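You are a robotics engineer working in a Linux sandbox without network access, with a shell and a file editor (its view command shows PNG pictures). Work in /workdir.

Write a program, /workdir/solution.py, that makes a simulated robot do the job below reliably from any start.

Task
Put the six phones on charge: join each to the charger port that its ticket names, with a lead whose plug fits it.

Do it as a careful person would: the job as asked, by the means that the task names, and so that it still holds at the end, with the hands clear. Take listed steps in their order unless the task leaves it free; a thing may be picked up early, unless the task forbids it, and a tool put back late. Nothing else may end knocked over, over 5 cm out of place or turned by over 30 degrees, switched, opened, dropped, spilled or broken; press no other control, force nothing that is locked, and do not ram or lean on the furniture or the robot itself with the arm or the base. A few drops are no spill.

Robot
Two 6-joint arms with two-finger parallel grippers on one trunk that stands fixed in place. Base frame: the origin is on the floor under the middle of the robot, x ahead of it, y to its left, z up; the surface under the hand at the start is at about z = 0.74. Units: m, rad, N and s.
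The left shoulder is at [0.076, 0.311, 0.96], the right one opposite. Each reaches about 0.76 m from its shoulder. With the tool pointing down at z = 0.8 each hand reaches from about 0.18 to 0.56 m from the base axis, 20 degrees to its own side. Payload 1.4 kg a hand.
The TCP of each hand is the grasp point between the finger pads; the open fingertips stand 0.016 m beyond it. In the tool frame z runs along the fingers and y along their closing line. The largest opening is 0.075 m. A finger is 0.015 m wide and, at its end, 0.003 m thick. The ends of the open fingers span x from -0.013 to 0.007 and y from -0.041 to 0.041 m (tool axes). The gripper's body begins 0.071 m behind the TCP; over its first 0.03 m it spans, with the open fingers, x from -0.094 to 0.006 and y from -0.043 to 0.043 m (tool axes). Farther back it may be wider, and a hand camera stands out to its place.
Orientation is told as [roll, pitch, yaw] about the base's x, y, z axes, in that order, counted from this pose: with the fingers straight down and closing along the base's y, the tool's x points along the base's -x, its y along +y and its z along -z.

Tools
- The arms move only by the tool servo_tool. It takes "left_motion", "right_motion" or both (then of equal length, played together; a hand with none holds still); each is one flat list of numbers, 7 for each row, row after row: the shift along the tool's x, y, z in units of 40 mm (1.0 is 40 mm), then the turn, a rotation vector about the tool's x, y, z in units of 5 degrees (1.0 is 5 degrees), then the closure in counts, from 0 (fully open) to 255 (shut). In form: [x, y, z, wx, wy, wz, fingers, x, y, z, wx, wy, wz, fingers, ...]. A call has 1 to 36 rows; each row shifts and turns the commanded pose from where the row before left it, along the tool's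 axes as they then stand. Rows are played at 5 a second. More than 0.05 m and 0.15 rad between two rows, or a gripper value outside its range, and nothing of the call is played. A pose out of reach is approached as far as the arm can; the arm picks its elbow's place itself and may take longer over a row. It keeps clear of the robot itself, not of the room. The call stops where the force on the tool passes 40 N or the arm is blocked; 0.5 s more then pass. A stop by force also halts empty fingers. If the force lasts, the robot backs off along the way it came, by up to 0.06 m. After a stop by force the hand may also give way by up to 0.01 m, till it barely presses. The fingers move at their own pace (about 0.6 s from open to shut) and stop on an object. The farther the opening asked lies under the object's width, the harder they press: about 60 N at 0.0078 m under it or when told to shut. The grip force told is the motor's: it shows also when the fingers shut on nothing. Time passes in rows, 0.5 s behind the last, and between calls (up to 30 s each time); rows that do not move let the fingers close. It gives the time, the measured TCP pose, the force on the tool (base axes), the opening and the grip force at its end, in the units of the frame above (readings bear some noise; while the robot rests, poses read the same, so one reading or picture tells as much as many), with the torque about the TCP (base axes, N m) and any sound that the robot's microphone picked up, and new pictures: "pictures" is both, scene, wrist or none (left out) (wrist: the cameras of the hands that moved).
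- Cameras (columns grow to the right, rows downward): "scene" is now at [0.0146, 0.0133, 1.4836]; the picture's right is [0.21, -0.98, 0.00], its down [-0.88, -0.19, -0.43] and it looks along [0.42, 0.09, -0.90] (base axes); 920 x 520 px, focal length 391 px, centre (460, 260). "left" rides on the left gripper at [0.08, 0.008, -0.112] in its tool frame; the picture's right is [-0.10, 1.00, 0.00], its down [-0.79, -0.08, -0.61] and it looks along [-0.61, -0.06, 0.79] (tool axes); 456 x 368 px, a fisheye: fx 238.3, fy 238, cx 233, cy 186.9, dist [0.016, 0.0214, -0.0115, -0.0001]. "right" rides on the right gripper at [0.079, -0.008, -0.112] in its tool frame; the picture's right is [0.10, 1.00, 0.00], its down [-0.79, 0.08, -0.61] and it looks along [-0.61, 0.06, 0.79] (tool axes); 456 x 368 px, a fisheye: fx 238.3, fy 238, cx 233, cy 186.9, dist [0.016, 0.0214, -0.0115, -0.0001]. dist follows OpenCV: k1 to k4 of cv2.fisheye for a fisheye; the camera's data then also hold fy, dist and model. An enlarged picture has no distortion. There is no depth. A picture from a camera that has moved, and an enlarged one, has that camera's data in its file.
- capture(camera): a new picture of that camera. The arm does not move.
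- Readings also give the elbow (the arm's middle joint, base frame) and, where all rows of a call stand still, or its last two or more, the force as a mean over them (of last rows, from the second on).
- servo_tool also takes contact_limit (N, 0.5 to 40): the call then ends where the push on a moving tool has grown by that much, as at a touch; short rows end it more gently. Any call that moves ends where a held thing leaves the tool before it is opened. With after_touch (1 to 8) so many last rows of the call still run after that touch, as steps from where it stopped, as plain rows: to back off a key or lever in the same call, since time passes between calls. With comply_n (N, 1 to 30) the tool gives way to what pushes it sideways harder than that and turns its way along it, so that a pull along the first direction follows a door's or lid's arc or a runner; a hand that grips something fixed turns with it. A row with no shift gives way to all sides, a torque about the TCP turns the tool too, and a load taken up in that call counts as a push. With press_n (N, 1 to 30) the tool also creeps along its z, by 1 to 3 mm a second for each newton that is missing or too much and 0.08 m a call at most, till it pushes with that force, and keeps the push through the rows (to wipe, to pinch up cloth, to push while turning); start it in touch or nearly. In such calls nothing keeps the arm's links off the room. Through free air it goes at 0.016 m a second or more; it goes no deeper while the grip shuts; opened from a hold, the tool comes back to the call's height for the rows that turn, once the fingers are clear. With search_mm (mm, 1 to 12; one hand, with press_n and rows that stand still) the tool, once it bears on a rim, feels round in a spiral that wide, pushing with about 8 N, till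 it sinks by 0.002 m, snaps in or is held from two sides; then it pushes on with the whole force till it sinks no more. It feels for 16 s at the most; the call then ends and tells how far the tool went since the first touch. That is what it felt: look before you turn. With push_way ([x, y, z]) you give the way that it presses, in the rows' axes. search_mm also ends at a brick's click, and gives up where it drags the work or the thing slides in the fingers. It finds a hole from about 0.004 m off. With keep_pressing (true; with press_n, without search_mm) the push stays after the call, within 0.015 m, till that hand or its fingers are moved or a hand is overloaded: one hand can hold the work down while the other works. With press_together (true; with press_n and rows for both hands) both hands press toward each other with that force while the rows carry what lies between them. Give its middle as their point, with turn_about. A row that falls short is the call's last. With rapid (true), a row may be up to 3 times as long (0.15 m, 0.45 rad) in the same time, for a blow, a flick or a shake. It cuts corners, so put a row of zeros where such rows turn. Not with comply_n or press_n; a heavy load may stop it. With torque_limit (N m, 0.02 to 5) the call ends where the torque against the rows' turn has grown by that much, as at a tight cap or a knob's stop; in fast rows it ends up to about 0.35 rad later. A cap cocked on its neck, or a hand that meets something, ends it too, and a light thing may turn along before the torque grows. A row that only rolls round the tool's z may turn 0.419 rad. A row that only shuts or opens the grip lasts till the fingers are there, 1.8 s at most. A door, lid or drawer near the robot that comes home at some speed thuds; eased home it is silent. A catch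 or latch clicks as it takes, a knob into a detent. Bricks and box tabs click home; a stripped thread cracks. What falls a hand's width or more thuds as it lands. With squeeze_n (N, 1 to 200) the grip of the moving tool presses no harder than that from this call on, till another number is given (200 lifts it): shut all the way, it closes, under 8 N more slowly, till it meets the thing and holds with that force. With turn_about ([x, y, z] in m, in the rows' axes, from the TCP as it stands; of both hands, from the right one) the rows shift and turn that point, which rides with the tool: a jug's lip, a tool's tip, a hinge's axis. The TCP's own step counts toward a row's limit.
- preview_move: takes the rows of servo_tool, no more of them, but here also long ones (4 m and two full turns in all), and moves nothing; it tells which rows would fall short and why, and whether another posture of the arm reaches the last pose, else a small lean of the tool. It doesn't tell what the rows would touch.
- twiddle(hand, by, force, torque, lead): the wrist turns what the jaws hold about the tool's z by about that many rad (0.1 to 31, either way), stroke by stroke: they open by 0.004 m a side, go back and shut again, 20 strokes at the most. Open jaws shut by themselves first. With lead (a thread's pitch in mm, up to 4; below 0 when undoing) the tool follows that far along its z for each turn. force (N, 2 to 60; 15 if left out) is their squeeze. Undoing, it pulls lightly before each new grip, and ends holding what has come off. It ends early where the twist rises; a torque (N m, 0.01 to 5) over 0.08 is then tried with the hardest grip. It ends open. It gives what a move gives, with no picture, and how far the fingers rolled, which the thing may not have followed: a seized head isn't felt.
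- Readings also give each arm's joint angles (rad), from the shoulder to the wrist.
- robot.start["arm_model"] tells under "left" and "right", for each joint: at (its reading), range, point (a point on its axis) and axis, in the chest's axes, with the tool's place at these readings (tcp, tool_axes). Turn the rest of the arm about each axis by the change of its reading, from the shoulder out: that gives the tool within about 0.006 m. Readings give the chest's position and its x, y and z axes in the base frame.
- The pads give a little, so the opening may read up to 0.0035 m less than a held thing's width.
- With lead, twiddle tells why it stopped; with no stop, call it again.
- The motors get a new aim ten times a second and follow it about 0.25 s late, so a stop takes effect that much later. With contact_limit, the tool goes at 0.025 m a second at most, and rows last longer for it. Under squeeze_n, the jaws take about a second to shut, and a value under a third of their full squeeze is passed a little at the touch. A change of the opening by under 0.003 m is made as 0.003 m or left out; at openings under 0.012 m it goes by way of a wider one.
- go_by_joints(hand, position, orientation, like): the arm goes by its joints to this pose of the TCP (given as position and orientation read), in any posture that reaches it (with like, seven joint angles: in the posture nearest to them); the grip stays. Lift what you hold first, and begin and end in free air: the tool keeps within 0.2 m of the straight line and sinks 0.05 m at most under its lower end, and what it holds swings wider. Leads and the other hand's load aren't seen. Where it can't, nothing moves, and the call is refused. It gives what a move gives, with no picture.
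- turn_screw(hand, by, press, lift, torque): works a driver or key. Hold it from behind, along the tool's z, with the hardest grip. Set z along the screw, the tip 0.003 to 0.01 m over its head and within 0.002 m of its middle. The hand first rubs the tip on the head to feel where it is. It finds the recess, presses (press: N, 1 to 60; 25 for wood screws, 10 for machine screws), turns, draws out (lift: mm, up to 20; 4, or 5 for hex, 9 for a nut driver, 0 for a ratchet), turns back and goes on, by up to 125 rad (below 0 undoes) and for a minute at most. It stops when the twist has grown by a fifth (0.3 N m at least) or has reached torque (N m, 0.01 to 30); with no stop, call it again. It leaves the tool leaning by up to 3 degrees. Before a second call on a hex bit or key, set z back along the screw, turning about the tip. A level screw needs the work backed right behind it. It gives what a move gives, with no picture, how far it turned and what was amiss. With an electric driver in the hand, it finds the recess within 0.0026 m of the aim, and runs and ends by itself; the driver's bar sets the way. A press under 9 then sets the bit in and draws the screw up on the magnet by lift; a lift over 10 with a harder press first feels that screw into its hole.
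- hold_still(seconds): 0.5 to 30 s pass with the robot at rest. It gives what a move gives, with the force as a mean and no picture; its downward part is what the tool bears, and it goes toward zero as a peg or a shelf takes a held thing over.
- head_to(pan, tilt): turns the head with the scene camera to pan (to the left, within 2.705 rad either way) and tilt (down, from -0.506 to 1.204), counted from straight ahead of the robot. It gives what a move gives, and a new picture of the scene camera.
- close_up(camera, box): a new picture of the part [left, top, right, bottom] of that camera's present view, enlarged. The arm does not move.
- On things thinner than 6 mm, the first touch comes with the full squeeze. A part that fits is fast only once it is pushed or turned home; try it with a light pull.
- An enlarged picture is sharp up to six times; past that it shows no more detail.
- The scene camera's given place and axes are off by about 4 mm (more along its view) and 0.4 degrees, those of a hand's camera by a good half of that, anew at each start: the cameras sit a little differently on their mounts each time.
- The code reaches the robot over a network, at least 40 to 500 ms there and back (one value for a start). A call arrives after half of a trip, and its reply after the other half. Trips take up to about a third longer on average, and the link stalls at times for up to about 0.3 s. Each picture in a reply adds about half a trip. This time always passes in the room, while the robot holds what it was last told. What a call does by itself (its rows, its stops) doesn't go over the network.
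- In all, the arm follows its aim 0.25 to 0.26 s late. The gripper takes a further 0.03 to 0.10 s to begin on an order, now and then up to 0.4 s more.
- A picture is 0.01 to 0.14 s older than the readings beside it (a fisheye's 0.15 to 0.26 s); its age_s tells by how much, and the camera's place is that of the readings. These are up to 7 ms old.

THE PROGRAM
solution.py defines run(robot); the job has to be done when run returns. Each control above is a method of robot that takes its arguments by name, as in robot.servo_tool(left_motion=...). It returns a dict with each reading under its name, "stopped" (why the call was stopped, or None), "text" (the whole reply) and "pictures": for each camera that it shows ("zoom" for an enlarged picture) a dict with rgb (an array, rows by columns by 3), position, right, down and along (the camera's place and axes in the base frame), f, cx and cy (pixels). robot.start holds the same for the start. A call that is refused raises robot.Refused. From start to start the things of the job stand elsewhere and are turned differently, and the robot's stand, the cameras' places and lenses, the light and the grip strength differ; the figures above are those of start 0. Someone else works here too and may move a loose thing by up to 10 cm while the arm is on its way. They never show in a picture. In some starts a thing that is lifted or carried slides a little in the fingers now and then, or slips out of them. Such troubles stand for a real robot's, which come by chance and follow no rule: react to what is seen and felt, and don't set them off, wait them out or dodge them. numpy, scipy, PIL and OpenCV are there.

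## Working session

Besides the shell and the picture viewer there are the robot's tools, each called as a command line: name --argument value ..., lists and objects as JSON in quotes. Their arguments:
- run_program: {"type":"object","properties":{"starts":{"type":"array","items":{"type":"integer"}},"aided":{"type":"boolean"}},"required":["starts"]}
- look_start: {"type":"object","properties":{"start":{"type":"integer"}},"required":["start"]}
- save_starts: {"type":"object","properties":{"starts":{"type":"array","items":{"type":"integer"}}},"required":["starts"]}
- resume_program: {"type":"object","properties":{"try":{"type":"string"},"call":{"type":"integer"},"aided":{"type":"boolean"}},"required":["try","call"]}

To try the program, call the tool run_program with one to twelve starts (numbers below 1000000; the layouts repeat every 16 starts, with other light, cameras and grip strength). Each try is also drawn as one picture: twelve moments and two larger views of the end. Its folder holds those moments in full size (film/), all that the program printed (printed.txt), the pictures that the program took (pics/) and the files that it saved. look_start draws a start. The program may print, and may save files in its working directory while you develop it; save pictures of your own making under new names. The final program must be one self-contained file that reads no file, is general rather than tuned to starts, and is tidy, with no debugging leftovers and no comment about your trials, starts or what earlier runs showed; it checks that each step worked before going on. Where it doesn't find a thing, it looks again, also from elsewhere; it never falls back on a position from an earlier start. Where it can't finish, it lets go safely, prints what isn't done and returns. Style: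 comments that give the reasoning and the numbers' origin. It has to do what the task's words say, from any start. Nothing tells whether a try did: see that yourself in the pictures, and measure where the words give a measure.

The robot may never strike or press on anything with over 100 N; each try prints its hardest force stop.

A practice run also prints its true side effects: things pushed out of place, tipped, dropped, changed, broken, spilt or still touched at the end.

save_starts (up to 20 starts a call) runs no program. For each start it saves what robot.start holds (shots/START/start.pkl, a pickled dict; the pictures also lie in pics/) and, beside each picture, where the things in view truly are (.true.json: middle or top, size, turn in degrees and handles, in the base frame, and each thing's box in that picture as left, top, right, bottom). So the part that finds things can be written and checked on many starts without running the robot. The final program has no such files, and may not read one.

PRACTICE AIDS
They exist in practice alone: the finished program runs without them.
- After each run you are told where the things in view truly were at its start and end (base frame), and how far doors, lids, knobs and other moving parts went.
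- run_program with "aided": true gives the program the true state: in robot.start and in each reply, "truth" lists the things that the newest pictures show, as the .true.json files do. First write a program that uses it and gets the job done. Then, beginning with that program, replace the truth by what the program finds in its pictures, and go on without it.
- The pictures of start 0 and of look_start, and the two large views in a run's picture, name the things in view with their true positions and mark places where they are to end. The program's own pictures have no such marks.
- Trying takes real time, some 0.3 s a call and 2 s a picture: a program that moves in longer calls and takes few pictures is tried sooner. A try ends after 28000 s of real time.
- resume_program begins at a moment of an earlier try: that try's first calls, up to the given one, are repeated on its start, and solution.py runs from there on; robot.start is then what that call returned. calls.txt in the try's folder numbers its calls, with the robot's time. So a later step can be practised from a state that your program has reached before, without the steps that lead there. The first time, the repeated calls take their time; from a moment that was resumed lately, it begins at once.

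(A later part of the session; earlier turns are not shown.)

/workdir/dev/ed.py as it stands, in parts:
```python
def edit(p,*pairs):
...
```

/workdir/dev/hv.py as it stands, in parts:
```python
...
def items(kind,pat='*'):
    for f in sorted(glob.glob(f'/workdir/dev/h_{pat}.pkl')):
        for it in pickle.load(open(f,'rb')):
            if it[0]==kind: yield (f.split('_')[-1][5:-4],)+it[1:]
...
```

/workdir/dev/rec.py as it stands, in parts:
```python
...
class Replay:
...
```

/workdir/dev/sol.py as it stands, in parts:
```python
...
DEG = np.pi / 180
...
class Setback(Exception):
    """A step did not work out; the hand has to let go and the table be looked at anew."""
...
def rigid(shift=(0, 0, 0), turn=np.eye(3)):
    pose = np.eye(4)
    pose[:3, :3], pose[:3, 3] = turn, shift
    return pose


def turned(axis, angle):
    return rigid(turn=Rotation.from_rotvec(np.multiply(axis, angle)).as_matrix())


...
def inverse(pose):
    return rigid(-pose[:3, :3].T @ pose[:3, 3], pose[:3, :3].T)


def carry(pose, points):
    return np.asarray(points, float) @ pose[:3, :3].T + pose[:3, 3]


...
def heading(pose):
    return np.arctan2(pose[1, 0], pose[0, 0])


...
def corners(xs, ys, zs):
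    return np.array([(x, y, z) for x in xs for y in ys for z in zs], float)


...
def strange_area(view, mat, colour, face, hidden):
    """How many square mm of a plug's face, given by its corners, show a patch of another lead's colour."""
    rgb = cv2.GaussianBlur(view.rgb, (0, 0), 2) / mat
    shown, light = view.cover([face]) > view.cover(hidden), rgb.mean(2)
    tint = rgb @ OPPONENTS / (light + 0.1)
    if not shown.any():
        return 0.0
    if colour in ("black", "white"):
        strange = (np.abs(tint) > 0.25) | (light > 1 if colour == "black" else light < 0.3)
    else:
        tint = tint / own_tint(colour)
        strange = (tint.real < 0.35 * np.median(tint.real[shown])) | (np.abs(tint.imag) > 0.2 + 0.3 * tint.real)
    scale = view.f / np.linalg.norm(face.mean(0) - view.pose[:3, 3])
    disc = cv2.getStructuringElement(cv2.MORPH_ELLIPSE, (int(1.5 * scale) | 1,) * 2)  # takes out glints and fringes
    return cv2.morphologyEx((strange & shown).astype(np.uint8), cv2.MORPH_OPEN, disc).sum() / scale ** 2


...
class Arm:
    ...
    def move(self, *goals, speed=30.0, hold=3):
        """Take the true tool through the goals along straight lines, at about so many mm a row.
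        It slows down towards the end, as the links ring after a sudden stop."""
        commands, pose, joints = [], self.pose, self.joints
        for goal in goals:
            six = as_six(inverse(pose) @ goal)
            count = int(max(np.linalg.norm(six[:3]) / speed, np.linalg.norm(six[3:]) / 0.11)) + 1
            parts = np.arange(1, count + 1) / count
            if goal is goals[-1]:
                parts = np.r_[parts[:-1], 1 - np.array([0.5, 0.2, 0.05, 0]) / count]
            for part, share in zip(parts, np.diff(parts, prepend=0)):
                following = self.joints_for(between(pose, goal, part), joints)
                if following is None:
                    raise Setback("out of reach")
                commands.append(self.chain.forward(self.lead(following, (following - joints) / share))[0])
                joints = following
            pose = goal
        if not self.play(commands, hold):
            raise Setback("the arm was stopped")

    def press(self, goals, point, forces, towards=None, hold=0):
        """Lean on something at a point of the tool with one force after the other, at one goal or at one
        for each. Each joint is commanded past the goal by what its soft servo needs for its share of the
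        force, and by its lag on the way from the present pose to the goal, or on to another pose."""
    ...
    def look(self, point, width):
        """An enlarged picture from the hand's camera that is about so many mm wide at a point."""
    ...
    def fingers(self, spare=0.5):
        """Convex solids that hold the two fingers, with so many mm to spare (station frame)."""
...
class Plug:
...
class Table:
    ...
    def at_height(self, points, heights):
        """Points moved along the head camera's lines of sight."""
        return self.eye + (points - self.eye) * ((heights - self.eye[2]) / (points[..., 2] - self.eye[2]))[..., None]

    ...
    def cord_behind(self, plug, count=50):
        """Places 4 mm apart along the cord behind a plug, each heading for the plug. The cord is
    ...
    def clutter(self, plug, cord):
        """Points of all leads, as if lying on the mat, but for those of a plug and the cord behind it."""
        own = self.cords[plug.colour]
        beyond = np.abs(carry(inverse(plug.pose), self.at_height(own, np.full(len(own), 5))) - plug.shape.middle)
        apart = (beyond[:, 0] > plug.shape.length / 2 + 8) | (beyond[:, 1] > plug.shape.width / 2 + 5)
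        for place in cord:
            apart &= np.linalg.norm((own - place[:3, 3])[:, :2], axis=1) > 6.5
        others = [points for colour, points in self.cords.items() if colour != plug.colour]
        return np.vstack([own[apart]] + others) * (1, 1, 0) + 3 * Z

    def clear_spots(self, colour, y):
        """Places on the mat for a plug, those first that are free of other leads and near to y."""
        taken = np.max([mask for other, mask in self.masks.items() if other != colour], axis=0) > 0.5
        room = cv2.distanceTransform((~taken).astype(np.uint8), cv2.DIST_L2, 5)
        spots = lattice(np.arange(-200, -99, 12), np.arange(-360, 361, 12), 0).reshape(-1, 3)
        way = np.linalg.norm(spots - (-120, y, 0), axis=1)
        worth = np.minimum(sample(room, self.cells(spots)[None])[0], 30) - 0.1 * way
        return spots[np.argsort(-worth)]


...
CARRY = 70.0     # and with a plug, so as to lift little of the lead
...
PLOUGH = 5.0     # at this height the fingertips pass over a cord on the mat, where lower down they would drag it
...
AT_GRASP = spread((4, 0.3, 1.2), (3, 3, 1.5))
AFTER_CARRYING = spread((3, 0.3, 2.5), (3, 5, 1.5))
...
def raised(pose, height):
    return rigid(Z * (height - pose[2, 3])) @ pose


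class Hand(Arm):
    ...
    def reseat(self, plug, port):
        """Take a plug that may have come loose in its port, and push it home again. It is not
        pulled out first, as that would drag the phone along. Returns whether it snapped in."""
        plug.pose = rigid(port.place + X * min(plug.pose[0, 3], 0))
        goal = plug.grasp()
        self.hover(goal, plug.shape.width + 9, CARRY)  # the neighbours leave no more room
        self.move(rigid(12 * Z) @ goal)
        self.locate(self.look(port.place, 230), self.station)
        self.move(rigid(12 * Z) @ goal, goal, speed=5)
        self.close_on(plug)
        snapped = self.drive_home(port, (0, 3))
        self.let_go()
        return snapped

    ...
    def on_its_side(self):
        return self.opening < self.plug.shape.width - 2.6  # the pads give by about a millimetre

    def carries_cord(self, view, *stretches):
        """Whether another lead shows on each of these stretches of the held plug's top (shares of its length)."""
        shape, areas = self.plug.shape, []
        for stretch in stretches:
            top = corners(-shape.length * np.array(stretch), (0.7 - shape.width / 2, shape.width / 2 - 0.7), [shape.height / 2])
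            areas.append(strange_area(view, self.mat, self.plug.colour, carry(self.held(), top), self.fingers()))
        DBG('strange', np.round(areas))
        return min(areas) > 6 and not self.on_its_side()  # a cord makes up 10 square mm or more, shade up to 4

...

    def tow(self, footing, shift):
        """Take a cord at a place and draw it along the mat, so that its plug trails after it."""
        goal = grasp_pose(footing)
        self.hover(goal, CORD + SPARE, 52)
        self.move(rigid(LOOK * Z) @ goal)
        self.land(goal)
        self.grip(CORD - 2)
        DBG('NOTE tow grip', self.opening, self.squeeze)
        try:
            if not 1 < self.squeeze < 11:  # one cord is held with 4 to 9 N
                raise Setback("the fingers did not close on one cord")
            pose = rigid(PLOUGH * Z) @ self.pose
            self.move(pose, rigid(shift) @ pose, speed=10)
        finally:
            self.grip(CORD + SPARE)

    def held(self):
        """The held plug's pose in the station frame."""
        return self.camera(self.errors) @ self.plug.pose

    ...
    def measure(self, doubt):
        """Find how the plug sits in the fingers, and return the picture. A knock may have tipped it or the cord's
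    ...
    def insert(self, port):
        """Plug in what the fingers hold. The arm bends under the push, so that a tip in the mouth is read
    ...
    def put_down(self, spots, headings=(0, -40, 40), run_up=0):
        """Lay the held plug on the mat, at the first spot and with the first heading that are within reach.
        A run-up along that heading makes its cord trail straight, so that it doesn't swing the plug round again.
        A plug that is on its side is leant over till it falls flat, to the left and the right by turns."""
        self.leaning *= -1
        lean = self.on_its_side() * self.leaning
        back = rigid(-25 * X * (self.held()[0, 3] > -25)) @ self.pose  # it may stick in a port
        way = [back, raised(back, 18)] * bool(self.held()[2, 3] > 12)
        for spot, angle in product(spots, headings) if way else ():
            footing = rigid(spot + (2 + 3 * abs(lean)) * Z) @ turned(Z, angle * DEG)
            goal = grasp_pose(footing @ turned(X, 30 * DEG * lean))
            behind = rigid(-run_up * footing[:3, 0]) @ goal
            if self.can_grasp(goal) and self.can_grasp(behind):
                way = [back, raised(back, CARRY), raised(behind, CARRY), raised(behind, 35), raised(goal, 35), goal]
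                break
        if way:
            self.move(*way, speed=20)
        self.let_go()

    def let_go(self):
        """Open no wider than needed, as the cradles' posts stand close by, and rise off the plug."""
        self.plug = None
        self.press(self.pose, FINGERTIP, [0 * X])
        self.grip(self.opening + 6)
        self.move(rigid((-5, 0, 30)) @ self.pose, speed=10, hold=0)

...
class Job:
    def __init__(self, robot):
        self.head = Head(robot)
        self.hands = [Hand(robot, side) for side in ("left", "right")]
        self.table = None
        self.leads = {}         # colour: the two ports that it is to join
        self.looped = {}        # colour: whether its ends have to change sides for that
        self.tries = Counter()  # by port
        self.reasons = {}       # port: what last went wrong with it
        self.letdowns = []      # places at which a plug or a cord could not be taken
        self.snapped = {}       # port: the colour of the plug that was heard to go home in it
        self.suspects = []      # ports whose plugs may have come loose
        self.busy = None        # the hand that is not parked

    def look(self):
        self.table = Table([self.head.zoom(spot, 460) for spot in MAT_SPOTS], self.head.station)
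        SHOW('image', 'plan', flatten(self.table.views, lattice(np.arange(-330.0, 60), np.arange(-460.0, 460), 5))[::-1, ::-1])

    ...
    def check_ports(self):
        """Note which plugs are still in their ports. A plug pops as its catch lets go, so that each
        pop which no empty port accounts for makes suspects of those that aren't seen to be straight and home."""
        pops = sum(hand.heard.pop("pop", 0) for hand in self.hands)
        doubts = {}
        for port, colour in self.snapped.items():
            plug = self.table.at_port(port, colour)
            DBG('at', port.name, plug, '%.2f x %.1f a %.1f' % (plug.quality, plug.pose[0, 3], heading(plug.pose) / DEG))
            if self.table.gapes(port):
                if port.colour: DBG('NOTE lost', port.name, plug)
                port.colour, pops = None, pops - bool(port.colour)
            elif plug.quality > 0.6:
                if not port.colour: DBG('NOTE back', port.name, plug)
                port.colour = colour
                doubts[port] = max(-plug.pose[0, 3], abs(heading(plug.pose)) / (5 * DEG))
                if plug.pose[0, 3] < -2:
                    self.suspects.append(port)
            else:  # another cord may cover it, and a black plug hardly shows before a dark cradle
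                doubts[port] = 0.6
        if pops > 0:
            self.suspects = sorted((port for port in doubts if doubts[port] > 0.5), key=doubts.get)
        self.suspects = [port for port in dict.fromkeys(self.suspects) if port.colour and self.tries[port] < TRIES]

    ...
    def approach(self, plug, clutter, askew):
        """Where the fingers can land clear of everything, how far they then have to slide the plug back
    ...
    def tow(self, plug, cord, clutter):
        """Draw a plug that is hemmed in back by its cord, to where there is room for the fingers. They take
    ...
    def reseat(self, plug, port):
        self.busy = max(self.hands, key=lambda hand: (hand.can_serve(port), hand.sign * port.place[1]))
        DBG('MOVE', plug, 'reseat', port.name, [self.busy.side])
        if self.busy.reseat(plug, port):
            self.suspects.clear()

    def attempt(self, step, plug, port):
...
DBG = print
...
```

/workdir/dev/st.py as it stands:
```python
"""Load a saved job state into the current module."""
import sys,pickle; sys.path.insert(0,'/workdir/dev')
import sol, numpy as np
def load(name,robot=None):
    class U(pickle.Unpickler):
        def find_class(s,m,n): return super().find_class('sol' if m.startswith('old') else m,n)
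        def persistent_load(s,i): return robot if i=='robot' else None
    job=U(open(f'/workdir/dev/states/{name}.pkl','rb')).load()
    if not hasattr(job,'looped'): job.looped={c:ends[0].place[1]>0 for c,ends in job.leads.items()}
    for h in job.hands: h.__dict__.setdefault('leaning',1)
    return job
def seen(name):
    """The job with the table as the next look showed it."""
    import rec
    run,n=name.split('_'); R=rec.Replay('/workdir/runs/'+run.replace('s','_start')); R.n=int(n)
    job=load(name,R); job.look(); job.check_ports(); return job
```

View /workdir/v/a.png

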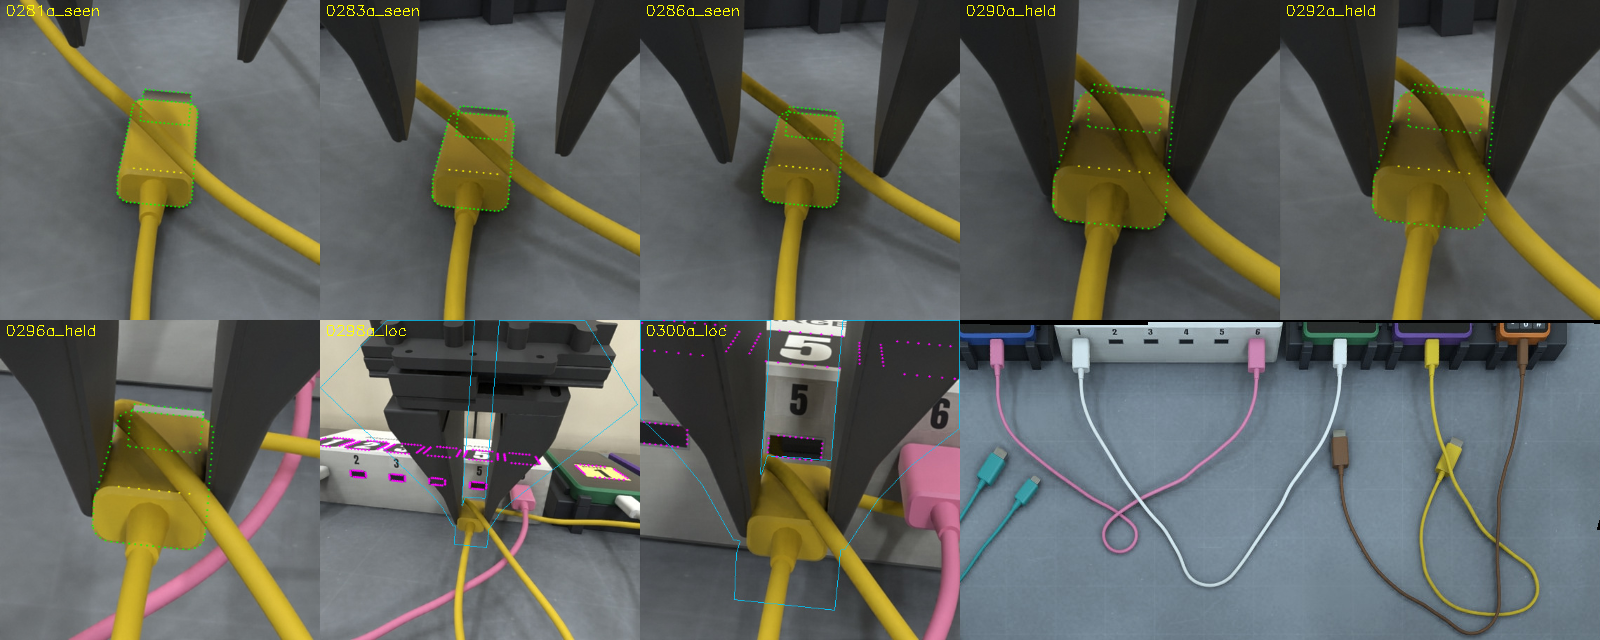

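```bash
cd /workdir && python3 - <<'E'
import sys; sys.path.insert(0,'dev')
from ed import edit
edit('d_plugs.py',('''        strange = (tint.real < 0.35 * np.median(tint.real[shown])) | (np.abs(tint.imag) > 0.2 + 0.3 * tint.real)
''','''        strange = ((tint.real < 0.5 * np.median(tint.real[shown])) | (tint.real > 1.35)
                   | (np.abs(tint.imag) > 0.2 + 0.3 * tint.real))
'''))
edit('e_arm.py',('''            raise Setback("the arm was stopped")
''','''            raise Setback("the arm was stopped")
        # A free arm settles within 11 mm. It is so soft that a snag shows here long before it shows in the force.
        if hold and np.linalg.norm(self.pose[:3, 3] - pose[:3, 3]) > 15:
            raise Setback("the arm was held back")
'''))
edit('g_hand.py',
(('    def carries_cord(','    def tow('),'''    def check_for_cord(self, view, *stretches):
        """Give up if another lead shows on each of these stretches of the held plug's top (shares of its length)."""
        shape, areas = self.plug.shape, []
        for stretch in stretches:
            top = corners(-shape.length * np.array(stretch), (0.7 - shape.width / 2, shape.width / 2 - 0.7), [shape.height / 2])
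            areas.append(strange_area(view, self.mat, self.plug.colour, carry(self.held(), top), self.fingers()))
        DBG('strange', np.round(areas))
        if min(areas) > 5.5 and not self.on_its_side():  # a cord makes up 7 square mm or more, shade up to 4
            raise Setback(f"a cord is caught on the {self.plug}")

    def lift(self, slide, wary):
        """Slide the plug back by so much and lift it. A cord that lies along it between the fingers, or stays
        on its nose, would be pulled out of its port; a wary hand then puts the plug back."""
        start, rear, front = self.pose, (0.72, 0.4), (0.4, 0)
        slid = rigid(PLOUGH * Z - slide * np.cross(start[:3, 1], Z)) @ start
        try:
            view = self.measure(AT_GRASP)
            self.grasped = self.plug.pose
            if wary:
                self.check_for_cord(view, rear, front)
            self.move(slid, rigid(12 * Z) @ slid, speed=12)
            if wary:
                self.check_for_cord(self.measure(AFTER_CARRYING), front)
            self.move(raised(slid, CARRY), speed=20, hold=2)
        except Setback:
            self.move(rigid(PLOUGH * Z) @ start, start, speed=10, hold=0)
            self.let_go()
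            raise

'''),
('''        plug.pose = rigid(port.place + X * min(plug.pose[0, 3], 0))
''','''        plug.pose = rigid(port.place + X * min(plug.pose[0, 3], 0)) @ turned(Z, heading(plug.pose) * (plug.quality > 0.6))
'''),
('''        if way:
            self.move(*way, speed=20)
        self.let_go()
''','''        try:
            if way:
                self.move(*way, speed=20)
        except Setback:  # the lead is snagged and doesn't reach that far
            self.move(raised(self.pose, 18), hold=0)
        self.let_go()
'''))
edit('f_table.py',(('        own = self.cords[plug.colour]','    def clear_spots'),'''        own = self.cords[plug.colour]
        seen = carry(inverse(plug.pose), self.at_height(own, np.full(len(own), 5))) - plug.shape.middle
        beyond = np.max(np.abs(seen[:, :2]) - (plug.shape.length / 2 + 8, plug.shape.width / 2 + 5), axis=1)
        apart = beyond > 0
        for place in cord:
            apart &= np.linalg.norm((own - place[:3, 3])[:, :2], axis=1) > 6.5
        others = [points for colour, points in self.cords.items() if colour != plug.colour]
        flanks = [own[apart & (beyond < 8) & (side * seen[:, 1] > 4)] for side in (1, -1)]
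        if min(map(len, flanks)) > 3:  # its own cord crosses the plug, on which it doesn't show
            others.append(np.linspace(*(flank.mean(0) for flank in flanks), 25))
        return np.vstack([own[apart]] + others) * (1, 1, 0) + 3 * Z

'''))
edit('h_job.py',
('''        self.suspects = []      # ports whose plugs may have come loose
''','''        self.suspects = []      # ports whose plugs may have come loose
        self.nudges = Counter()  # by port: how often its plug was pushed home again
'''),
('''                doubts[port] = max(-plug.pose[0, 3], abs(heading(plug.pose)) / (5 * DEG))
                if plug.pose[0, 3] < -2:
''','''                # A plug that is home is seen to within half a millimetre and 3 degrees. One
                # that a springy cord keeps askew is not pushed home over and over.
                doubts[port] = max(-plug.pose[0, 3], abs(heading(plug.pose)) / (7 * DEG))
                if doubts[port] > 1 + 0.5 * self.nudges[port]:
'''),
('''        if self.busy.reseat(plug, port):
            self.suspects.clear()
''','''        self.nudges[port] += 1
        if self.busy.reseat(plug, port):
            self.suspects.clear()
'''))
E
python3 dev/build.py; sed -i "s/    for h in job.hands: h.__dict__/    job.__dict__.setdefault('nudges',sol.Counter())\n&/" dev/st.py
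cat > /tmp/t11.py <<'E'
import sys,glob; sys.path.insert(0,'/workdir/dev')
import st,sol,rec,numpy as np,pickle
from sol import *
sol.DBG=lambda *a:None; sol.SHOW=lambda *a:None
for run in sys.argv[1:]:
    R=rec.Replay('/workdir/runs/'+run.replace('s','_start'))
    for s in pickle.load(open(f'dev/states/{run}_steps.pkl','rb')):
        R.n=s['n']; job=st.load(f"{run}_{s['n']}",R); job.look(); T=job.table
        for name,(c,k,pose,q) in s['plugs'].items():
            p=Plug(c,k,pose,q); cl=T.clutter(p,T.cord_behind(p))
            d=np.diff(cl[-25:],axis=0)
            if np.allclose(d,d[0]) and np.linalg.norm(d[0])!=2: print(run,s['n']+4,p,'chosen'*(name==s['chosen']),job.approach(p,cl,0))
E
export OMP_NUM_THREADS=1; python3 /tmp/t11.py 042s{78,67,71} & python3 /tmp/t11.py 042s{64,69,76}; wait
```

```text
042s78 242 yellow wide plug  (-39, np.float64(49.817839407520395), 7)
042s78 277 yellow wide plug chosen (-39, np.float64(49.69270921700986), 7)
042s78 389 teal small plug chosen (-12, np.float64(21.571585671778614), np.float64(6.908969654161922))
042s71 431 brown pin plug chosen (0, np.float64(36.554264399893846), np.float64(-2.1066364891076574))
```

```bash
cd /workdir && cp dev/sol.py dev/old43.py
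```

```text
(no output)
```

run_program --starts '[74,75,77,79,81,83,84,85,87,89,92,94]'

```text
start 74: the program ran to its end; ended at 773 s after 510 calls; force stops 0; side effects: none; picture: runs/043_start74/film.png
truly, at the start (base frame, m): white lead middle [0.346, 0.031, 0.743]; white wide plug middle [0.493, 0.008, 0.744], turned -97.0 degrees; white small plug middle [0.471, -0.022, 0.744], turned -103.0 degrees; black lead middle [0.35, 0.378, 0.742]; black wide plug middle [0.482, 0.322, 0.744], turned -121.0 degrees; black pin plug middle [0.464, 0.284, 0.744], turned -121.0 degrees; yellow lead middle [0.373, -0.31, 0.742]; yellow wide plug middle [0.505, -0.253, 0.744], turned -75.0 degrees; yellow small plug middle [0.516, -0.294, 0.744], turned -75.0 degrees; teal lead middle [0.278, 0.238, 0.742]; teal wide plug middle [0.412, 0.188, 0.744], turned -119.0 degrees; teal small plug middle [0.392, 0.151, 0.744], turned -119.0 degrees; pink lead middle [0.354, 0.07, 0.743]; pink wide plug middle [0.495, 0.093, 0.744], turned -89.0 degrees; pink small plug middle [0.497, 0.052, 0.744], turned -92.0 degrees; brown lead middle [0.356, -0.227, 0.742]
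truly, at the end (base frame, m): white lead middle [0.407, -0.015, 0.751]; white wide plug middle [0.531, 0.105, 0.772], turned -90.0 degrees; white small plug middle [0.531, -0.146, 0.772], turned -90.0 degrees; black lead middle [0.427, 0.136, 0.752]; black wide plug middle [0.53, 0.003, 0.772], turned -90.0 degrees; black pin plug middle [0.535, 0.272, 0.772], turned -90.0 degrees; yellow lead middle [0.4, -0.147, 0.751]; yellow wide plug middle [0.53, -0.031, 0.772], turned -89.0 degrees; yellow small plug middle [0.531, -0.234, 0.772], turned -90.0 degrees; teal lead middle [0.432, 0.217, 0.754]; teal wide plug middle [0.53, 0.071, 0.772], turned -90.0 degrees; teal small plug middle [0.532, 0.36, 0.772], turned -90.0 degrees; pink lead middle [0.43, 0.06, 0.752]; pink wide plug middle [0.531, -0.065, 0.772], turned -90.0 degrees; pink small plug middle [0.531, 0.186, 0.772], turned -90.0 degrees; brown lead middle [0.429, -0.143, 0.755]
T 755

start 75: the program ran to its end; ended at 985 s after 535 calls; force stops 0; side effects: none; picture: runs/043_start75/film.png
truly, at the start (base frame, m): white lead middle [0.324, -0.053, 0.742]; white wide plug middle [0.461, -0.001, 0.744], turned -79.0 degrees; white small plug middle [0.463, -0.041, 0.744], turned -81.0 degrees; black lead middle [0.351, 0.432, 0.742]; black wide plug middle [0.476, 0.364, 0.744], turned -127.0 degrees; black pin plug middle [0.455, 0.327, 0.744], turned -127.0 degrees; yellow lead middle [0.374, -0.27, 0.742]; yellow wide plug middle [0.505, -0.212, 0.744], turned -74.0 degrees; yellow small plug middle [0.517, -0.252, 0.744], turned -74.0 degrees; teal lead middle [0.298, 0.17, 0.742]; teal wide plug middle [0.433, 0.217, 0.744], turned -79.0 degrees; teal small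 plug middle [0.442, 0.176, 0.744], turned -79.0 degrees; pink lead middle [0.384, 0.128, 0.742]; pink wide plug middle [0.517, 0.176, 0.744], turned -116.0 degrees; pink small plug middle [0.499, 0.138, 0.744], turned -116.0 degrees; brown lead middle [0.308, -0.093, 0.744]
truly, at the end (base frame, m): white lead middle [0.418, -0.052, 0.753]; white wide plug middle [0.531, 0.105, 0.772], turned -90.0 degrees; white small plug middle [0.531, -0.146, 0.772], turned -90.0 degrees; black lead middle [0.442, 0.15, 0.756]; black wide plug middle [0.53, 0.003, 0.772], turned -91.0 degrees; black pin plug middle [0.535, 0.272, 0.772], turned -90.0 degrees; yellow lead middle [0.427, -0.174, 0.753]; yellow wide plug middle [0.531, -0.031, 0.772], turned -90.0 degrees; yellow small plug middle [0.532, -0.234, 0.772], turned -90.0 degrees; teal lead middle [0.435, 0.209, 0.754]; teal wide plug middle [0.531, 0.071, 0.772], turned -90.0 degrees; teal small plug middle [0.531, 0.36, 0.771], turned -90.0 degrees; pink lead middle [0.432, 0.054, 0.753]; pink wide plug middle [0.53, -0.065, 0.772], turned -91.0 degrees; pink small plug middle [0.531, 0.186, 0.771], turned -90.0 degrees; brown lead middle [0.431, -0.138, 0.754]
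T 881

start 77: the program ran to its end; ended at 852 s after 523 calls; force stops 0; side effects: none; picture: runs/043_start77/film.png
truly, at the start (base frame, m): white lead middle [0.296, -0.05, 0.742]; white wide plug middle [0.435, -0.016, 0.744], turned -85.0 degrees; white small plug middle [0.439, -0.058, 0.744], turned -85.0 degrees; black lead middle [0.276, 0.336, 0.742]; black wide plug middle [0.409, 0.284, 0.744], turned -120.0 degrees; black pin plug middle [0.392, 0.245, 0.744], turned -120.0 degrees; yellow lead middle [0.376, -0.353, 0.742]; yellow wide plug middle [0.502, -0.285, 0.744], turned -71.0 degrees; yellow small plug middle [0.517, -0.325, 0.744], turned -71.0 degrees; teal lead middle [0.377, 0.2, 0.742]; teal wide plug middle [0.512, 0.248, 0.744], turned -79.0 degrees; teal small plug middle [0.52, 0.206, 0.744], turned -79.0 degrees; pink lead middle [0.319, 0.078, 0.742]; pink wide plug middle [0.462, 0.069, 0.744], turned -102.0 degrees; pink small plug middle [0.454, 0.028, 0.744], turned -102.0 degrees; brown lead middle [0.388, -0.228, 0.742]
truly, at the end (base frame, m): white lead middle [0.406, -0.019, 0.752]; white wide plug middle [0.531, 0.105, 0.772], turned -90.0 degrees; white small plug middle [0.531, -0.146, 0.772], turned -90.0 degrees; black lead middle [0.426, 0.135, 0.755]; black wide plug middle [0.53, 0.003, 0.772], turned -91.0 degrees; black pin plug middle [0.535, 0.272, 0.772], turned -90.0 degrees; yellow lead middle [0.423, -0.14, 0.755]; yellow wide plug middle [0.53, -0.031, 0.772], turned -90.0 degrees; yellow small plug middle [0.531, -0.234, 0.772], turned -90.0 degrees; teal lead middle [0.435, 0.214, 0.753]; teal wide plug middle [0.531, 0.071, 0.772], turned -90.0 degrees; teal small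 plug middle [0.531, 0.36, 0.772], turned -90.0 degrees; pink lead middle [0.425, 0.058, 0.75]; pink wide plug middle [0.53, -0.065, 0.772], turned -90.0 degrees; pink small plug middle [0.531, 0.185, 0.772], turned -90.0 degrees; brown lead middle [0.43, -0.143, 0.757]
T 801

start 79: the program ran to its end; ended at 959 s after 558 calls; force stops 0; side effects: none; picture: runs/043_start79/film.png
truly, at the start (base frame, m): white lead middle [0.301, 0.007, 0.743]; white wide plug middle [0.446, 0.005, 0.744], turned -97.0 degrees; white small plug middle [0.435, -0.032, 0.744], turned -90.0 degrees; black lead middle [0.355, 0.33, 0.742]; black wide plug middle [0.498, 0.341, 0.744], turned -94.0 degrees; black pin plug middle [0.499, 0.298, 0.744], turned -94.0 degrees; yellow lead middle [0.296, -0.348, 0.742]; yellow wide plug middle [0.401, -0.251, 0.744], turned -56.0 degrees; yellow small plug middle [0.425, -0.285, 0.744], turned -56.0 degrees; teal lead middle [0.313, 0.243, 0.742]; teal wide plug middle [0.456, 0.228, 0.744], turned -104.0 degrees; teal small plug middle [0.446, 0.187, 0.744], turned -104.0 degrees; pink lead middle [0.312, 0.041, 0.742]; pink wide plug middle [0.445, 0.104, 0.744], turned -67.0 degrees; pink small plug middle [0.45, 0.06, 0.744], turned -69.0 degrees; brown lead middle [0.308, -0.181, 0.742]
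truly, at the end (base frame, m): white lead middle [0.409, -0.021, 0.75]; white wide plug middle [0.531, 0.105, 0.772], turned -90.0 degrees; white small plug middle [0.531, -0.146, 0.772], turned -90.0 degrees; black lead middle [0.441, 0.149, 0.757]; black wide plug middle [0.53, 0.003, 0.772], turned -91.0 degrees; black pin plug middle [0.535, 0.272, 0.772], turned -90.0 degrees; yellow lead middle [0.399, -0.129, 0.752]; yellow wide plug middle [0.531, -0.031, 0.772], turned -90.0 degrees; yellow small plug middle [0.531, -0.234, 0.771], turned -90.0 degrees; teal lead middle [0.435, 0.209, 0.755]; teal wide plug middle [0.531, 0.071, 0.772], turned -90.0 degrees; teal small plug middle [0.531, 0.36, 0.771], turned -90.0 degrees; pink lead middle [0.437, 0.068, 0.752]; pink wide plug middle [0.531, -0.065, 0.772], turned -90.0 degrees; pink small plug middle [0.531, 0.185, 0.771], turned -90.0 degrees; brown lead middle [0.43, -0.142, 0.753]
T 870

start 81: the program ran to its end; ended at 801 s after 523 calls; force stops 0; side effects: none; picture: runs/043_start81/film.png
truly, at the start (base frame, m): white lead middle [0.309, 0.044, 0.742]; white wide plug middle [0.45, 0.021, 0.744], turned -108.0 degrees; white small plug middle [0.438, -0.019, 0.744], turned -108.0 degrees; black lead middle [0.308, 0.218, 0.742]; black wide plug middle [0.422, 0.305, 0.745], turned -64.0 degrees; black pin plug middle [0.446, 0.27, 0.744], turned -62.0 degrees; yellow lead middle [0.32, -0.236, 0.743]; yellow wide plug middle [0.461, -0.241, 0.744], turned -98.0 degrees; yellow small plug middle [0.458, -0.283, 0.744], turned -100.0 degrees; teal lead middle [0.297, 0.246, 0.743]; teal wide plug middle [0.438, 0.21, 0.745], turned -115.0 degrees; teal small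 plug middle [0.417, 0.169, 0.744], turned -111.0 degrees; pink lead middle [0.365, 0.107, 0.743]; pink wide plug middle [0.494, 0.176, 0.744], turned -94.0 degrees; pink small plug middle [0.492, 0.134, 0.744], turned -94.0 degrees; brown lead middle [0.295, -0.193, 0.742]
truly, at the end (base frame, m): white lead middle [0.406, -0.023, 0.751]; white wide plug middle [0.531, 0.105, 0.772], turned -90.0 degrees; white small plug middle [0.531, -0.146, 0.772], turned -90.0 degrees; black lead middle [0.433, 0.137, 0.753]; black wide plug middle [0.53, 0.003, 0.772], turned -91.0 degrees; black pin plug middle [0.535, 0.272, 0.772], turned -90.0 degrees; yellow lead middle [0.399, -0.132, 0.752]; yellow wide plug middle [0.53, -0.031, 0.772], turned -90.0 degrees; yellow small plug middle [0.531, -0.234, 0.772], turned -90.0 degrees; teal lead middle [0.43, 0.217, 0.754]; teal wide plug middle [0.53, 0.071, 0.772], turned -90.0 degrees; teal small plug middle [0.531, 0.359, 0.772], turned -89.0 degrees; pink lead middle [0.426, 0.054, 0.754]; pink wide plug middle [0.53, -0.065, 0.772], turned -90.0 degrees; pink small plug middle [0.531, 0.185, 0.772], turned -90.0 degrees; brown lead middle [0.43, -0.144, 0.754]
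T 768

start 83: the program ran to its end; ended at 909 s after 593 calls; force stops 0; side effects: none; picture: runs/043_start83/film.png
truly, at the start (base frame, m): white lead middle [0.354, 0.02, 0.744]; white wide plug middle [0.498, -0.008, 0.744], turned -109.0 degrees; white small plug middle [0.477, -0.046, 0.744], turned -106.0 degrees; black lead middle [0.357, 0.369, 0.742]; black wide plug middle [0.498, 0.394, 0.744], turned -88.0 degrees; black pin plug middle [0.504, 0.352, 0.744], turned -88.0 degrees; yellow lead middle [0.301, -0.305, 0.742]; yellow wide plug middle [0.407, -0.209, 0.744], turned -56.0 degrees; yellow small plug middle [0.431, -0.243, 0.744], turned -56.0 degrees; teal lead middle [0.331, 0.235, 0.742]; teal wide plug middle [0.469, 0.198, 0.744], turned -113.0 degrees; teal small plug middle [0.453, 0.159, 0.744], turned -113.0 degrees; pink lead middle [0.296, 0.034, 0.743]; pink wide plug middle [0.428, 0.087, 0.744], turned -77.0 degrees; pink small plug middle [0.44, 0.049, 0.744], turned -76.0 degrees; brown lead middle [0.261, -0.032, 0.742]
truly, at the end (base frame, m): white lead middle [0.425, -0.002, 0.753]; white wide plug middle [0.53, 0.105, 0.772], turned -90.0 degrees; white small plug middle [0.531, -0.146, 0.772], turned -90.0 degrees; black lead middle [0.443, 0.151, 0.756]; black wide plug middle [0.53, 0.003, 0.772], turned -91.0 degrees; black pin plug middle [0.535, 0.272, 0.772], turned -90.0 degrees; yellow lead middle [0.4, -0.134, 0.751]; yellow wide plug middle [0.531, -0.031, 0.772], turned -90.0 degrees; yellow small plug middle [0.531, -0.234, 0.772], turned -90.0 degrees; teal lead middle [0.436, 0.209, 0.754]; teal wide plug middle [0.531, 0.071, 0.772], turned -90.0 degrees; teal small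 plug middle [0.531, 0.359, 0.771], turned -89.0 degrees; pink lead middle [0.447, 0.01, 0.758]; pink wide plug middle [0.53, -0.065, 0.772], turned -90.0 degrees; pink small plug middle [0.531, 0.185, 0.772], turned -89.0 degrees; brown lead middle [0.451, -0.117, 0.759]
T 923

start 84: the program ran to its end; ended at 1560 s after 1113 calls; force stops 0; side effects: none; picture: runs/043_start84/film.png
truly, at the start (base frame, m): white lead middle [0.309, -0.064, 0.742]; white wide plug middle [0.451, -0.047, 0.744], turned -92.0 degrees; white small plug middle [0.45, -0.089, 0.744], turned -92.0 degrees; black lead middle [0.337, 0.281, 0.742]; black wide plug middle [0.479, 0.293, 0.744], turned -94.0 degrees; black pin plug middle [0.481, 0.25, 0.744], turned -94.0 degrees; yellow lead middle [0.315, -0.32, 0.742]; yellow wide plug middle [0.453, -0.284, 0.744], turned -84.0 degrees; yellow small plug middle [0.458, -0.326, 0.744], turned -84.0 degrees; teal lead middle [0.362, 0.137, 0.742]; teal wide plug middle [0.483, 0.213, 0.744], turned -66.0 degrees; teal small plug middle [0.501, 0.175, 0.744], turned -66.0 degrees; pink lead middle [0.294, 0.036, 0.742]; pink wide plug middle [0.434, 0.066, 0.744], turned -87.0 degrees; pink small plug middle [0.437, 0.024, 0.744], turned -87.0 degrees; brown lead middle [0.372, -0.169, 0.742]
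truly, at the end (base frame, m): white lead middle [0.406, -0.018, 0.752]; white wide plug middle [0.531, 0.105, 0.772], turned -90.0 degrees; white small plug middle [0.531, -0.146, 0.772], turned -90.0 degrees; black lead middle [0.403, 0.152, 0.753]; black wide plug middle [0.53, 0.003, 0.772], turned -90.0 degrees; black pin plug middle [0.357, 0.237, 0.747], turned 165.0 degrees; yellow lead middle [0.399, -0.13, 0.753]; yellow wide plug middle [0.53, -0.031, 0.772], turned -90.0 degrees; yellow small plug middle [0.532, -0.234, 0.772], turned -90.0 degrees; teal lead middle [0.437, 0.212, 0.756]; teal wide plug middle [0.53, 0.071, 0.772], turned -89.0 degrees; teal small plug middle [0.531, 0.359, 0.772], turned -90.0 degrees; pink lead middle [0.424, 0.06, 0.752]; pink wide plug middle [0.53, -0.065, 0.772], turned -90.0 degrees; pink small plug middle [0.531, 0.185, 0.772], turned -90.0 degrees; brown lead middle [0.43, -0.142, 0.753]
Not done: phone 2 from the left is not joined to charger port 4 (the black pin plug is not where it was seen).
T 1487

start 85: the program ran to its end; ended at 751 s after 533 calls; force stops 0; side effects: none; picture: runs/043_start85/film.png
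truly, at the start (base frame, m): white lead middle [0.296, 0.008, 0.742]; white wide plug middle [0.438, 0.022, 0.744], turned -93.0 degrees; white small plug middle [0.437, -0.02, 0.744], turned -93.0 degrees; black lead middle [0.298, 0.276, 0.742]; black wide plug middle [0.416, 0.358, 0.744], turned -65.0 degrees; black pin plug middle [0.438, 0.322, 0.744], turned -63.0 degrees; yellow lead middle [0.318, -0.215, 0.743]; yellow wide plug middle [0.454, -0.248, 0.744], turned -109.0 degrees; yellow small plug middle [0.445, -0.29, 0.744], turned -114.0 degrees; teal lead middle [0.377, 0.253, 0.743]; teal wide plug middle [0.517, 0.234, 0.744], turned -103.0 degrees; teal small plug middle [0.509, 0.193, 0.744], turned -108.0 degrees; pink lead middle [0.333, 0.159, 0.742]; pink wide plug middle [0.474, 0.131, 0.744], turned -110.0 degrees; pink small plug middle [0.46, 0.091, 0.744], turned -110.0 degrees; brown lead middle [0.278, -0.153, 0.742]
truly, at the end (base frame, m): white lead middle [0.406, -0.021, 0.751]; white wide plug middle [0.531, 0.105, 0.772], turned -90.0 degrees; white small plug middle [0.531, -0.146, 0.772], turned -90.0 degrees; black lead middle [0.428, 0.142, 0.755]; black wide plug middle [0.53, 0.003, 0.772], turned -91.0 degrees; black pin plug middle [0.535, 0.272, 0.772], turned -90.0 degrees; yellow lead middle [0.4, -0.13, 0.751]; yellow wide plug middle [0.531, -0.031, 0.772], turned -90.0 degrees; yellow small plug middle [0.531, -0.234, 0.772], turned -90.0 degrees; teal lead middle [0.457, 0.211, 0.754]; teal wide plug middle [0.531, 0.071, 0.772], turned -90.0 degrees; teal small plug middle [0.532, 0.36, 0.772], turned -90.0 degrees; pink lead middle [0.421, 0.062, 0.752]; pink wide plug middle [0.53, -0.065, 0.772], turned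 -90.0 degrees; pink small plug middle [0.531, 0.186, 0.771], turned -90.0 degrees; brown lead middle [0.429, -0.142, 0.755]
T 773

start 87: the program ran to its end; ended at 1742 s after 1460 calls; force stops 0; side effects: none; picture: runs/043_start87/film.png
truly, at the start (base frame, m): white lead middle [0.324, 0.064, 0.744]; white wide plug middle [0.455, 0.006, 0.744], turned -122.0 degrees; white small plug middle [0.433, -0.029, 0.744], turned -123.0 degrees; black lead middle [0.297, 0.249, 0.742]; black wide plug middle [0.414, 0.332, 0.744], turned -63.0 degrees; black pin plug middle [0.437, 0.297, 0.744], turned -63.0 degrees; yellow lead middle [0.317, -0.173, 0.743]; yellow wide plug middle [0.458, -0.207, 0.744], turned -112.0 degrees; yellow small plug middle [0.437, -0.247, 0.744], turned -108.0 degrees; teal lead middle [0.367, 0.109, 0.743]; teal wide plug middle [0.487, 0.187, 0.744], turned -67.0 degrees; teal small plug middle [0.505, 0.15, 0.744], turned -67.0 degrees; pink lead middle [0.311, 0.1, 0.745]; pink wide plug middle [0.447, 0.146, 0.744], turned -79.0 degrees; pink small plug middle [0.454, 0.104, 0.744], turned -78.0 degrees; brown lead middle [0.304, -0.196, 0.743]
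truly, at the end (base frame, m): white lead middle [0.295, 0.166, 0.748]; white wide plug middle [0.188, 0.086, 0.745], turned 154.0 degrees; white small plug middle [0.161, 0.203, 0.735], turned 76.0 degrees; black lead middle [0.426, 0.145, 0.754]; black wide plug middle [0.53, 0.003, 0.772], turned -91.0 degrees; black pin plug middle [0.535, 0.272, 0.772], turned -90.0 degrees; yellow lead middle [0.421, -0.163, 0.754]; yellow wide plug middle [0.53, -0.031, 0.772], turned -90.0 degrees; yellow small plug middle [0.531, -0.234, 0.772], turned -90.0 degrees; teal lead middle [0.435, 0.201, 0.754]; teal wide plug middle [0.53, 0.071, 0.772], turned -90.0 degrees; teal small plug middle [0.531, 0.359, 0.772], turned -89.0 degrees; pink lead middle [0.454, 0.106, 0.756]; pink wide plug middle [0.531, -0.065, 0.772], turned -90.0 degrees; pink small plug middle [0.531, 0.186, 0.772], turned -90.0 degrees; brown lead middle [0.456, -0.141, 0.759]
Not done: phone 4 from the left is not joined to charger port 1 (the arm was held back; the arm was held back).
T 1680

start 89: the program ran to its end; ended at 937 s after 504 calls; force stops 0; side effects: none; picture: runs/043_start89/film.png
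truly, at the start (base frame, m): white lead middle [0.313, -0.098, 0.743]; white wide plug middle [0.433, -0.012, 0.744], turned -61.0 degrees; white small plug middle [0.448, -0.06, 0.744], turned -63.0 degrees; black lead middle [0.365, 0.314, 0.742]; black wide plug middle [0.492, 0.289, 0.744], turned -89.0 degrees; black pin plug middle [0.498, 0.247, 0.744], turned -89.0 degrees; yellow lead middle [0.369, -0.37, 0.742]; yellow wide plug middle [0.486, -0.287, 0.744], turned -63.0 degrees; yellow small plug middle [0.505, -0.325, 0.744], turned -63.0 degrees; teal lead middle [0.301, 0.261, 0.742]; teal wide plug middle [0.443, 0.248, 0.744], turned -104.0 degrees; teal small plug middle [0.434, 0.207, 0.744], turned -104.0 degrees; pink lead middle [0.345, 0.031, 0.742]; pink wide plug middle [0.454, 0.122, 0.744], turned -59.0 degrees; pink small plug middle [0.478, 0.087, 0.744], turned -59.0 degrees; brown lead middle [0.339, -0.085, 0.743]
truly, at the end (base frame, m): white lead middle [0.481, -0.046, 0.754]; white wide plug middle [0.531, 0.105, 0.772], turned -89.0 degrees; white small plug middle [0.531, -0.146, 0.772], turned -90.0 degrees; black lead middle [0.463, 0.165, 0.761]; black wide plug middle [0.53, 0.003, 0.772], turned -91.0 degrees; black pin plug middle [0.535, 0.271, 0.772], turned -89.0 degrees; yellow lead middle [0.421, -0.134, 0.756]; yellow wide plug middle [0.531, -0.031, 0.772], turned -90.0 degrees; yellow small plug middle [0.531, -0.234, 0.772], turned -90.0 degrees; teal lead middle [0.437, 0.217, 0.754]; teal wide plug middle [0.531, 0.071, 0.772], turned -90.0 degrees; teal small plug middle [0.532, 0.359, 0.772], turned -90.0 degrees; pink lead middle [0.424, 0.06, 0.751]; pink wide plug middle [0.53, -0.065, 0.772],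 turned -90.0 degrees; pink small plug middle [0.531, 0.185, 0.772], turned -90.0 degrees; brown lead middle [0.48, -0.126, 0.758]
T 834

start 92: the program ran to its end; ended at 1169 s after 596 calls; force stops 0; side effects: none; picture: runs/043_start92/film.png
truly, at the start (base frame, m): white lead middle [0.379, -0.156, 0.743]; white wide plug middle [0.505, -0.099, 0.744], turned -72.0 degrees; white small plug middle [0.519, -0.139, 0.744], turned -72.0 degrees; black lead middle [0.33, 0.277, 0.742]; black wide plug middle [0.461, 0.33, 0.744], turned -77.0 degrees; black pin plug middle [0.478, 0.292, 0.744], turned -76.0 degrees; yellow lead middle [0.368, -0.276, 0.742]; yellow wide plug middle [0.487, -0.196, 0.744], turned -65.0 degrees; yellow small plug middle [0.506, -0.234, 0.744], turned -65.0 degrees; teal lead middle [0.335, 0.224, 0.743]; teal wide plug middle [0.477, 0.209, 0.744], turned -104.0 degrees; teal small plug middle [0.468, 0.168, 0.744], turned -105.0 degrees; pink lead middle [0.344, 0.103, 0.742]; pink wide plug middle [0.486, 0.116, 0.744], turned -93.0 degrees; pink small plug middle [0.485, 0.074, 0.744], turned -93.0 degrees; brown lead middle [0.293, -0.069, 0.742]
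truly, at the end (base frame, m): white lead middle [0.407, -0.017, 0.753]; white wide plug middle [0.531, 0.105, 0.772], turned -90.0 degrees; white small plug middle [0.531, -0.146, 0.772], turned -92.0 degrees; black lead middle [0.421, 0.15, 0.756]; black wide plug middle [0.53, 0.003, 0.772], turned -91.0 degrees; black pin plug middle [0.535, 0.272, 0.772], turned -90.0 degrees; yellow lead middle [0.401, -0.13, 0.75]; yellow wide plug middle [0.531, -0.031, 0.772], turned -90.0 degrees; yellow small plug middle [0.531, -0.234, 0.772], turned -90.0 degrees; teal lead middle [0.435, 0.216, 0.755]; teal wide plug middle [0.53, 0.071, 0.772], turned -90.0 degrees; teal small plug middle [0.531, 0.359, 0.772], turned -90.0 degrees; pink lead middle [0.423, 0.063, 0.751]; pink wide plug middle [0.53, -0.065, 0.772], turned -90.0 degrees; pink small plug middle [0.531, 0.185, 0.772], turned -90.0 degrees; brown lead middle [0.429, -0.144, 0.756]
T 978

start 94: the program ran to its end; ended at 800 s after 500 calls; force stops 0; side effects: none; picture: runs/043_start94/film.png
truly, at the start (base frame, m): white lead middle [0.277, -0.007, 0.742]; white wide plug middle [0.417, 0.018, 0.744], turned -88.0 degrees; white small plug middle [0.42, -0.024, 0.744], turned -88.0 degrees; black lead middle [0.276, 0.271, 0.743]; black wide plug middle [0.409, 0.336, 0.744], turned -76.0 degrees; black pin plug middle [0.415, 0.294, 0.744], turned -70.0 degrees; yellow lead middle [0.328, -0.378, 0.742]; yellow wide plug middle [0.428, -0.276, 0.744], turned -53.0 degrees; yellow small plug middle [0.454, -0.309, 0.744], turned -53.0 degrees; teal lead middle [0.31, 0.264, 0.743]; teal wide plug middle [0.435, 0.197, 0.744], turned -123.0 degrees; teal small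 plug middle [0.411, 0.162, 0.744], turned -128.0 degrees; pink lead middle [0.361, 0.067, 0.742]; pink wide plug middle [0.5, 0.038, 0.744], turned -110.0 degrees; pink small plug middle [0.486, -0.002, 0.744], turned -110.0 degrees; brown lead middle [0.312, -0.179, 0.742]
truly, at the end (base frame, m): white lead middle [0.405, -0.022, 0.751]; white wide plug middle [0.531, 0.105, 0.772], turned -90.0 degrees; white small plug middle [0.531, -0.146, 0.772], turned -90.0 degrees; black lead middle [0.462, 0.146, 0.764]; black wide plug middle [0.53, 0.003, 0.772], turned -91.0 degrees; black pin plug middle [0.535, 0.272, 0.772], turned -91.0 degrees; yellow lead middle [0.399, -0.133, 0.751]; yellow wide plug middle [0.53, -0.031, 0.772], turned -90.0 degrees; yellow small plug middle [0.531, -0.233, 0.772], turned -90.0 degrees; teal lead middle [0.466, 0.195, 0.762]; teal wide plug middle [0.53, 0.071, 0.772], turned -90.0 degrees; teal small plug middle [0.531, 0.359, 0.772], turned -88.0 degrees; pink lead middle [0.424, 0.065, 0.75]; pink wide plug middle [0.531, -0.065, 0.772], turned -90.0 degrees; pink small plug middle [0.531, 0.185, 0.772], turned -90.0 degrees; brown lead middle [0.429, -0.144, 0.754]
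T 767
```

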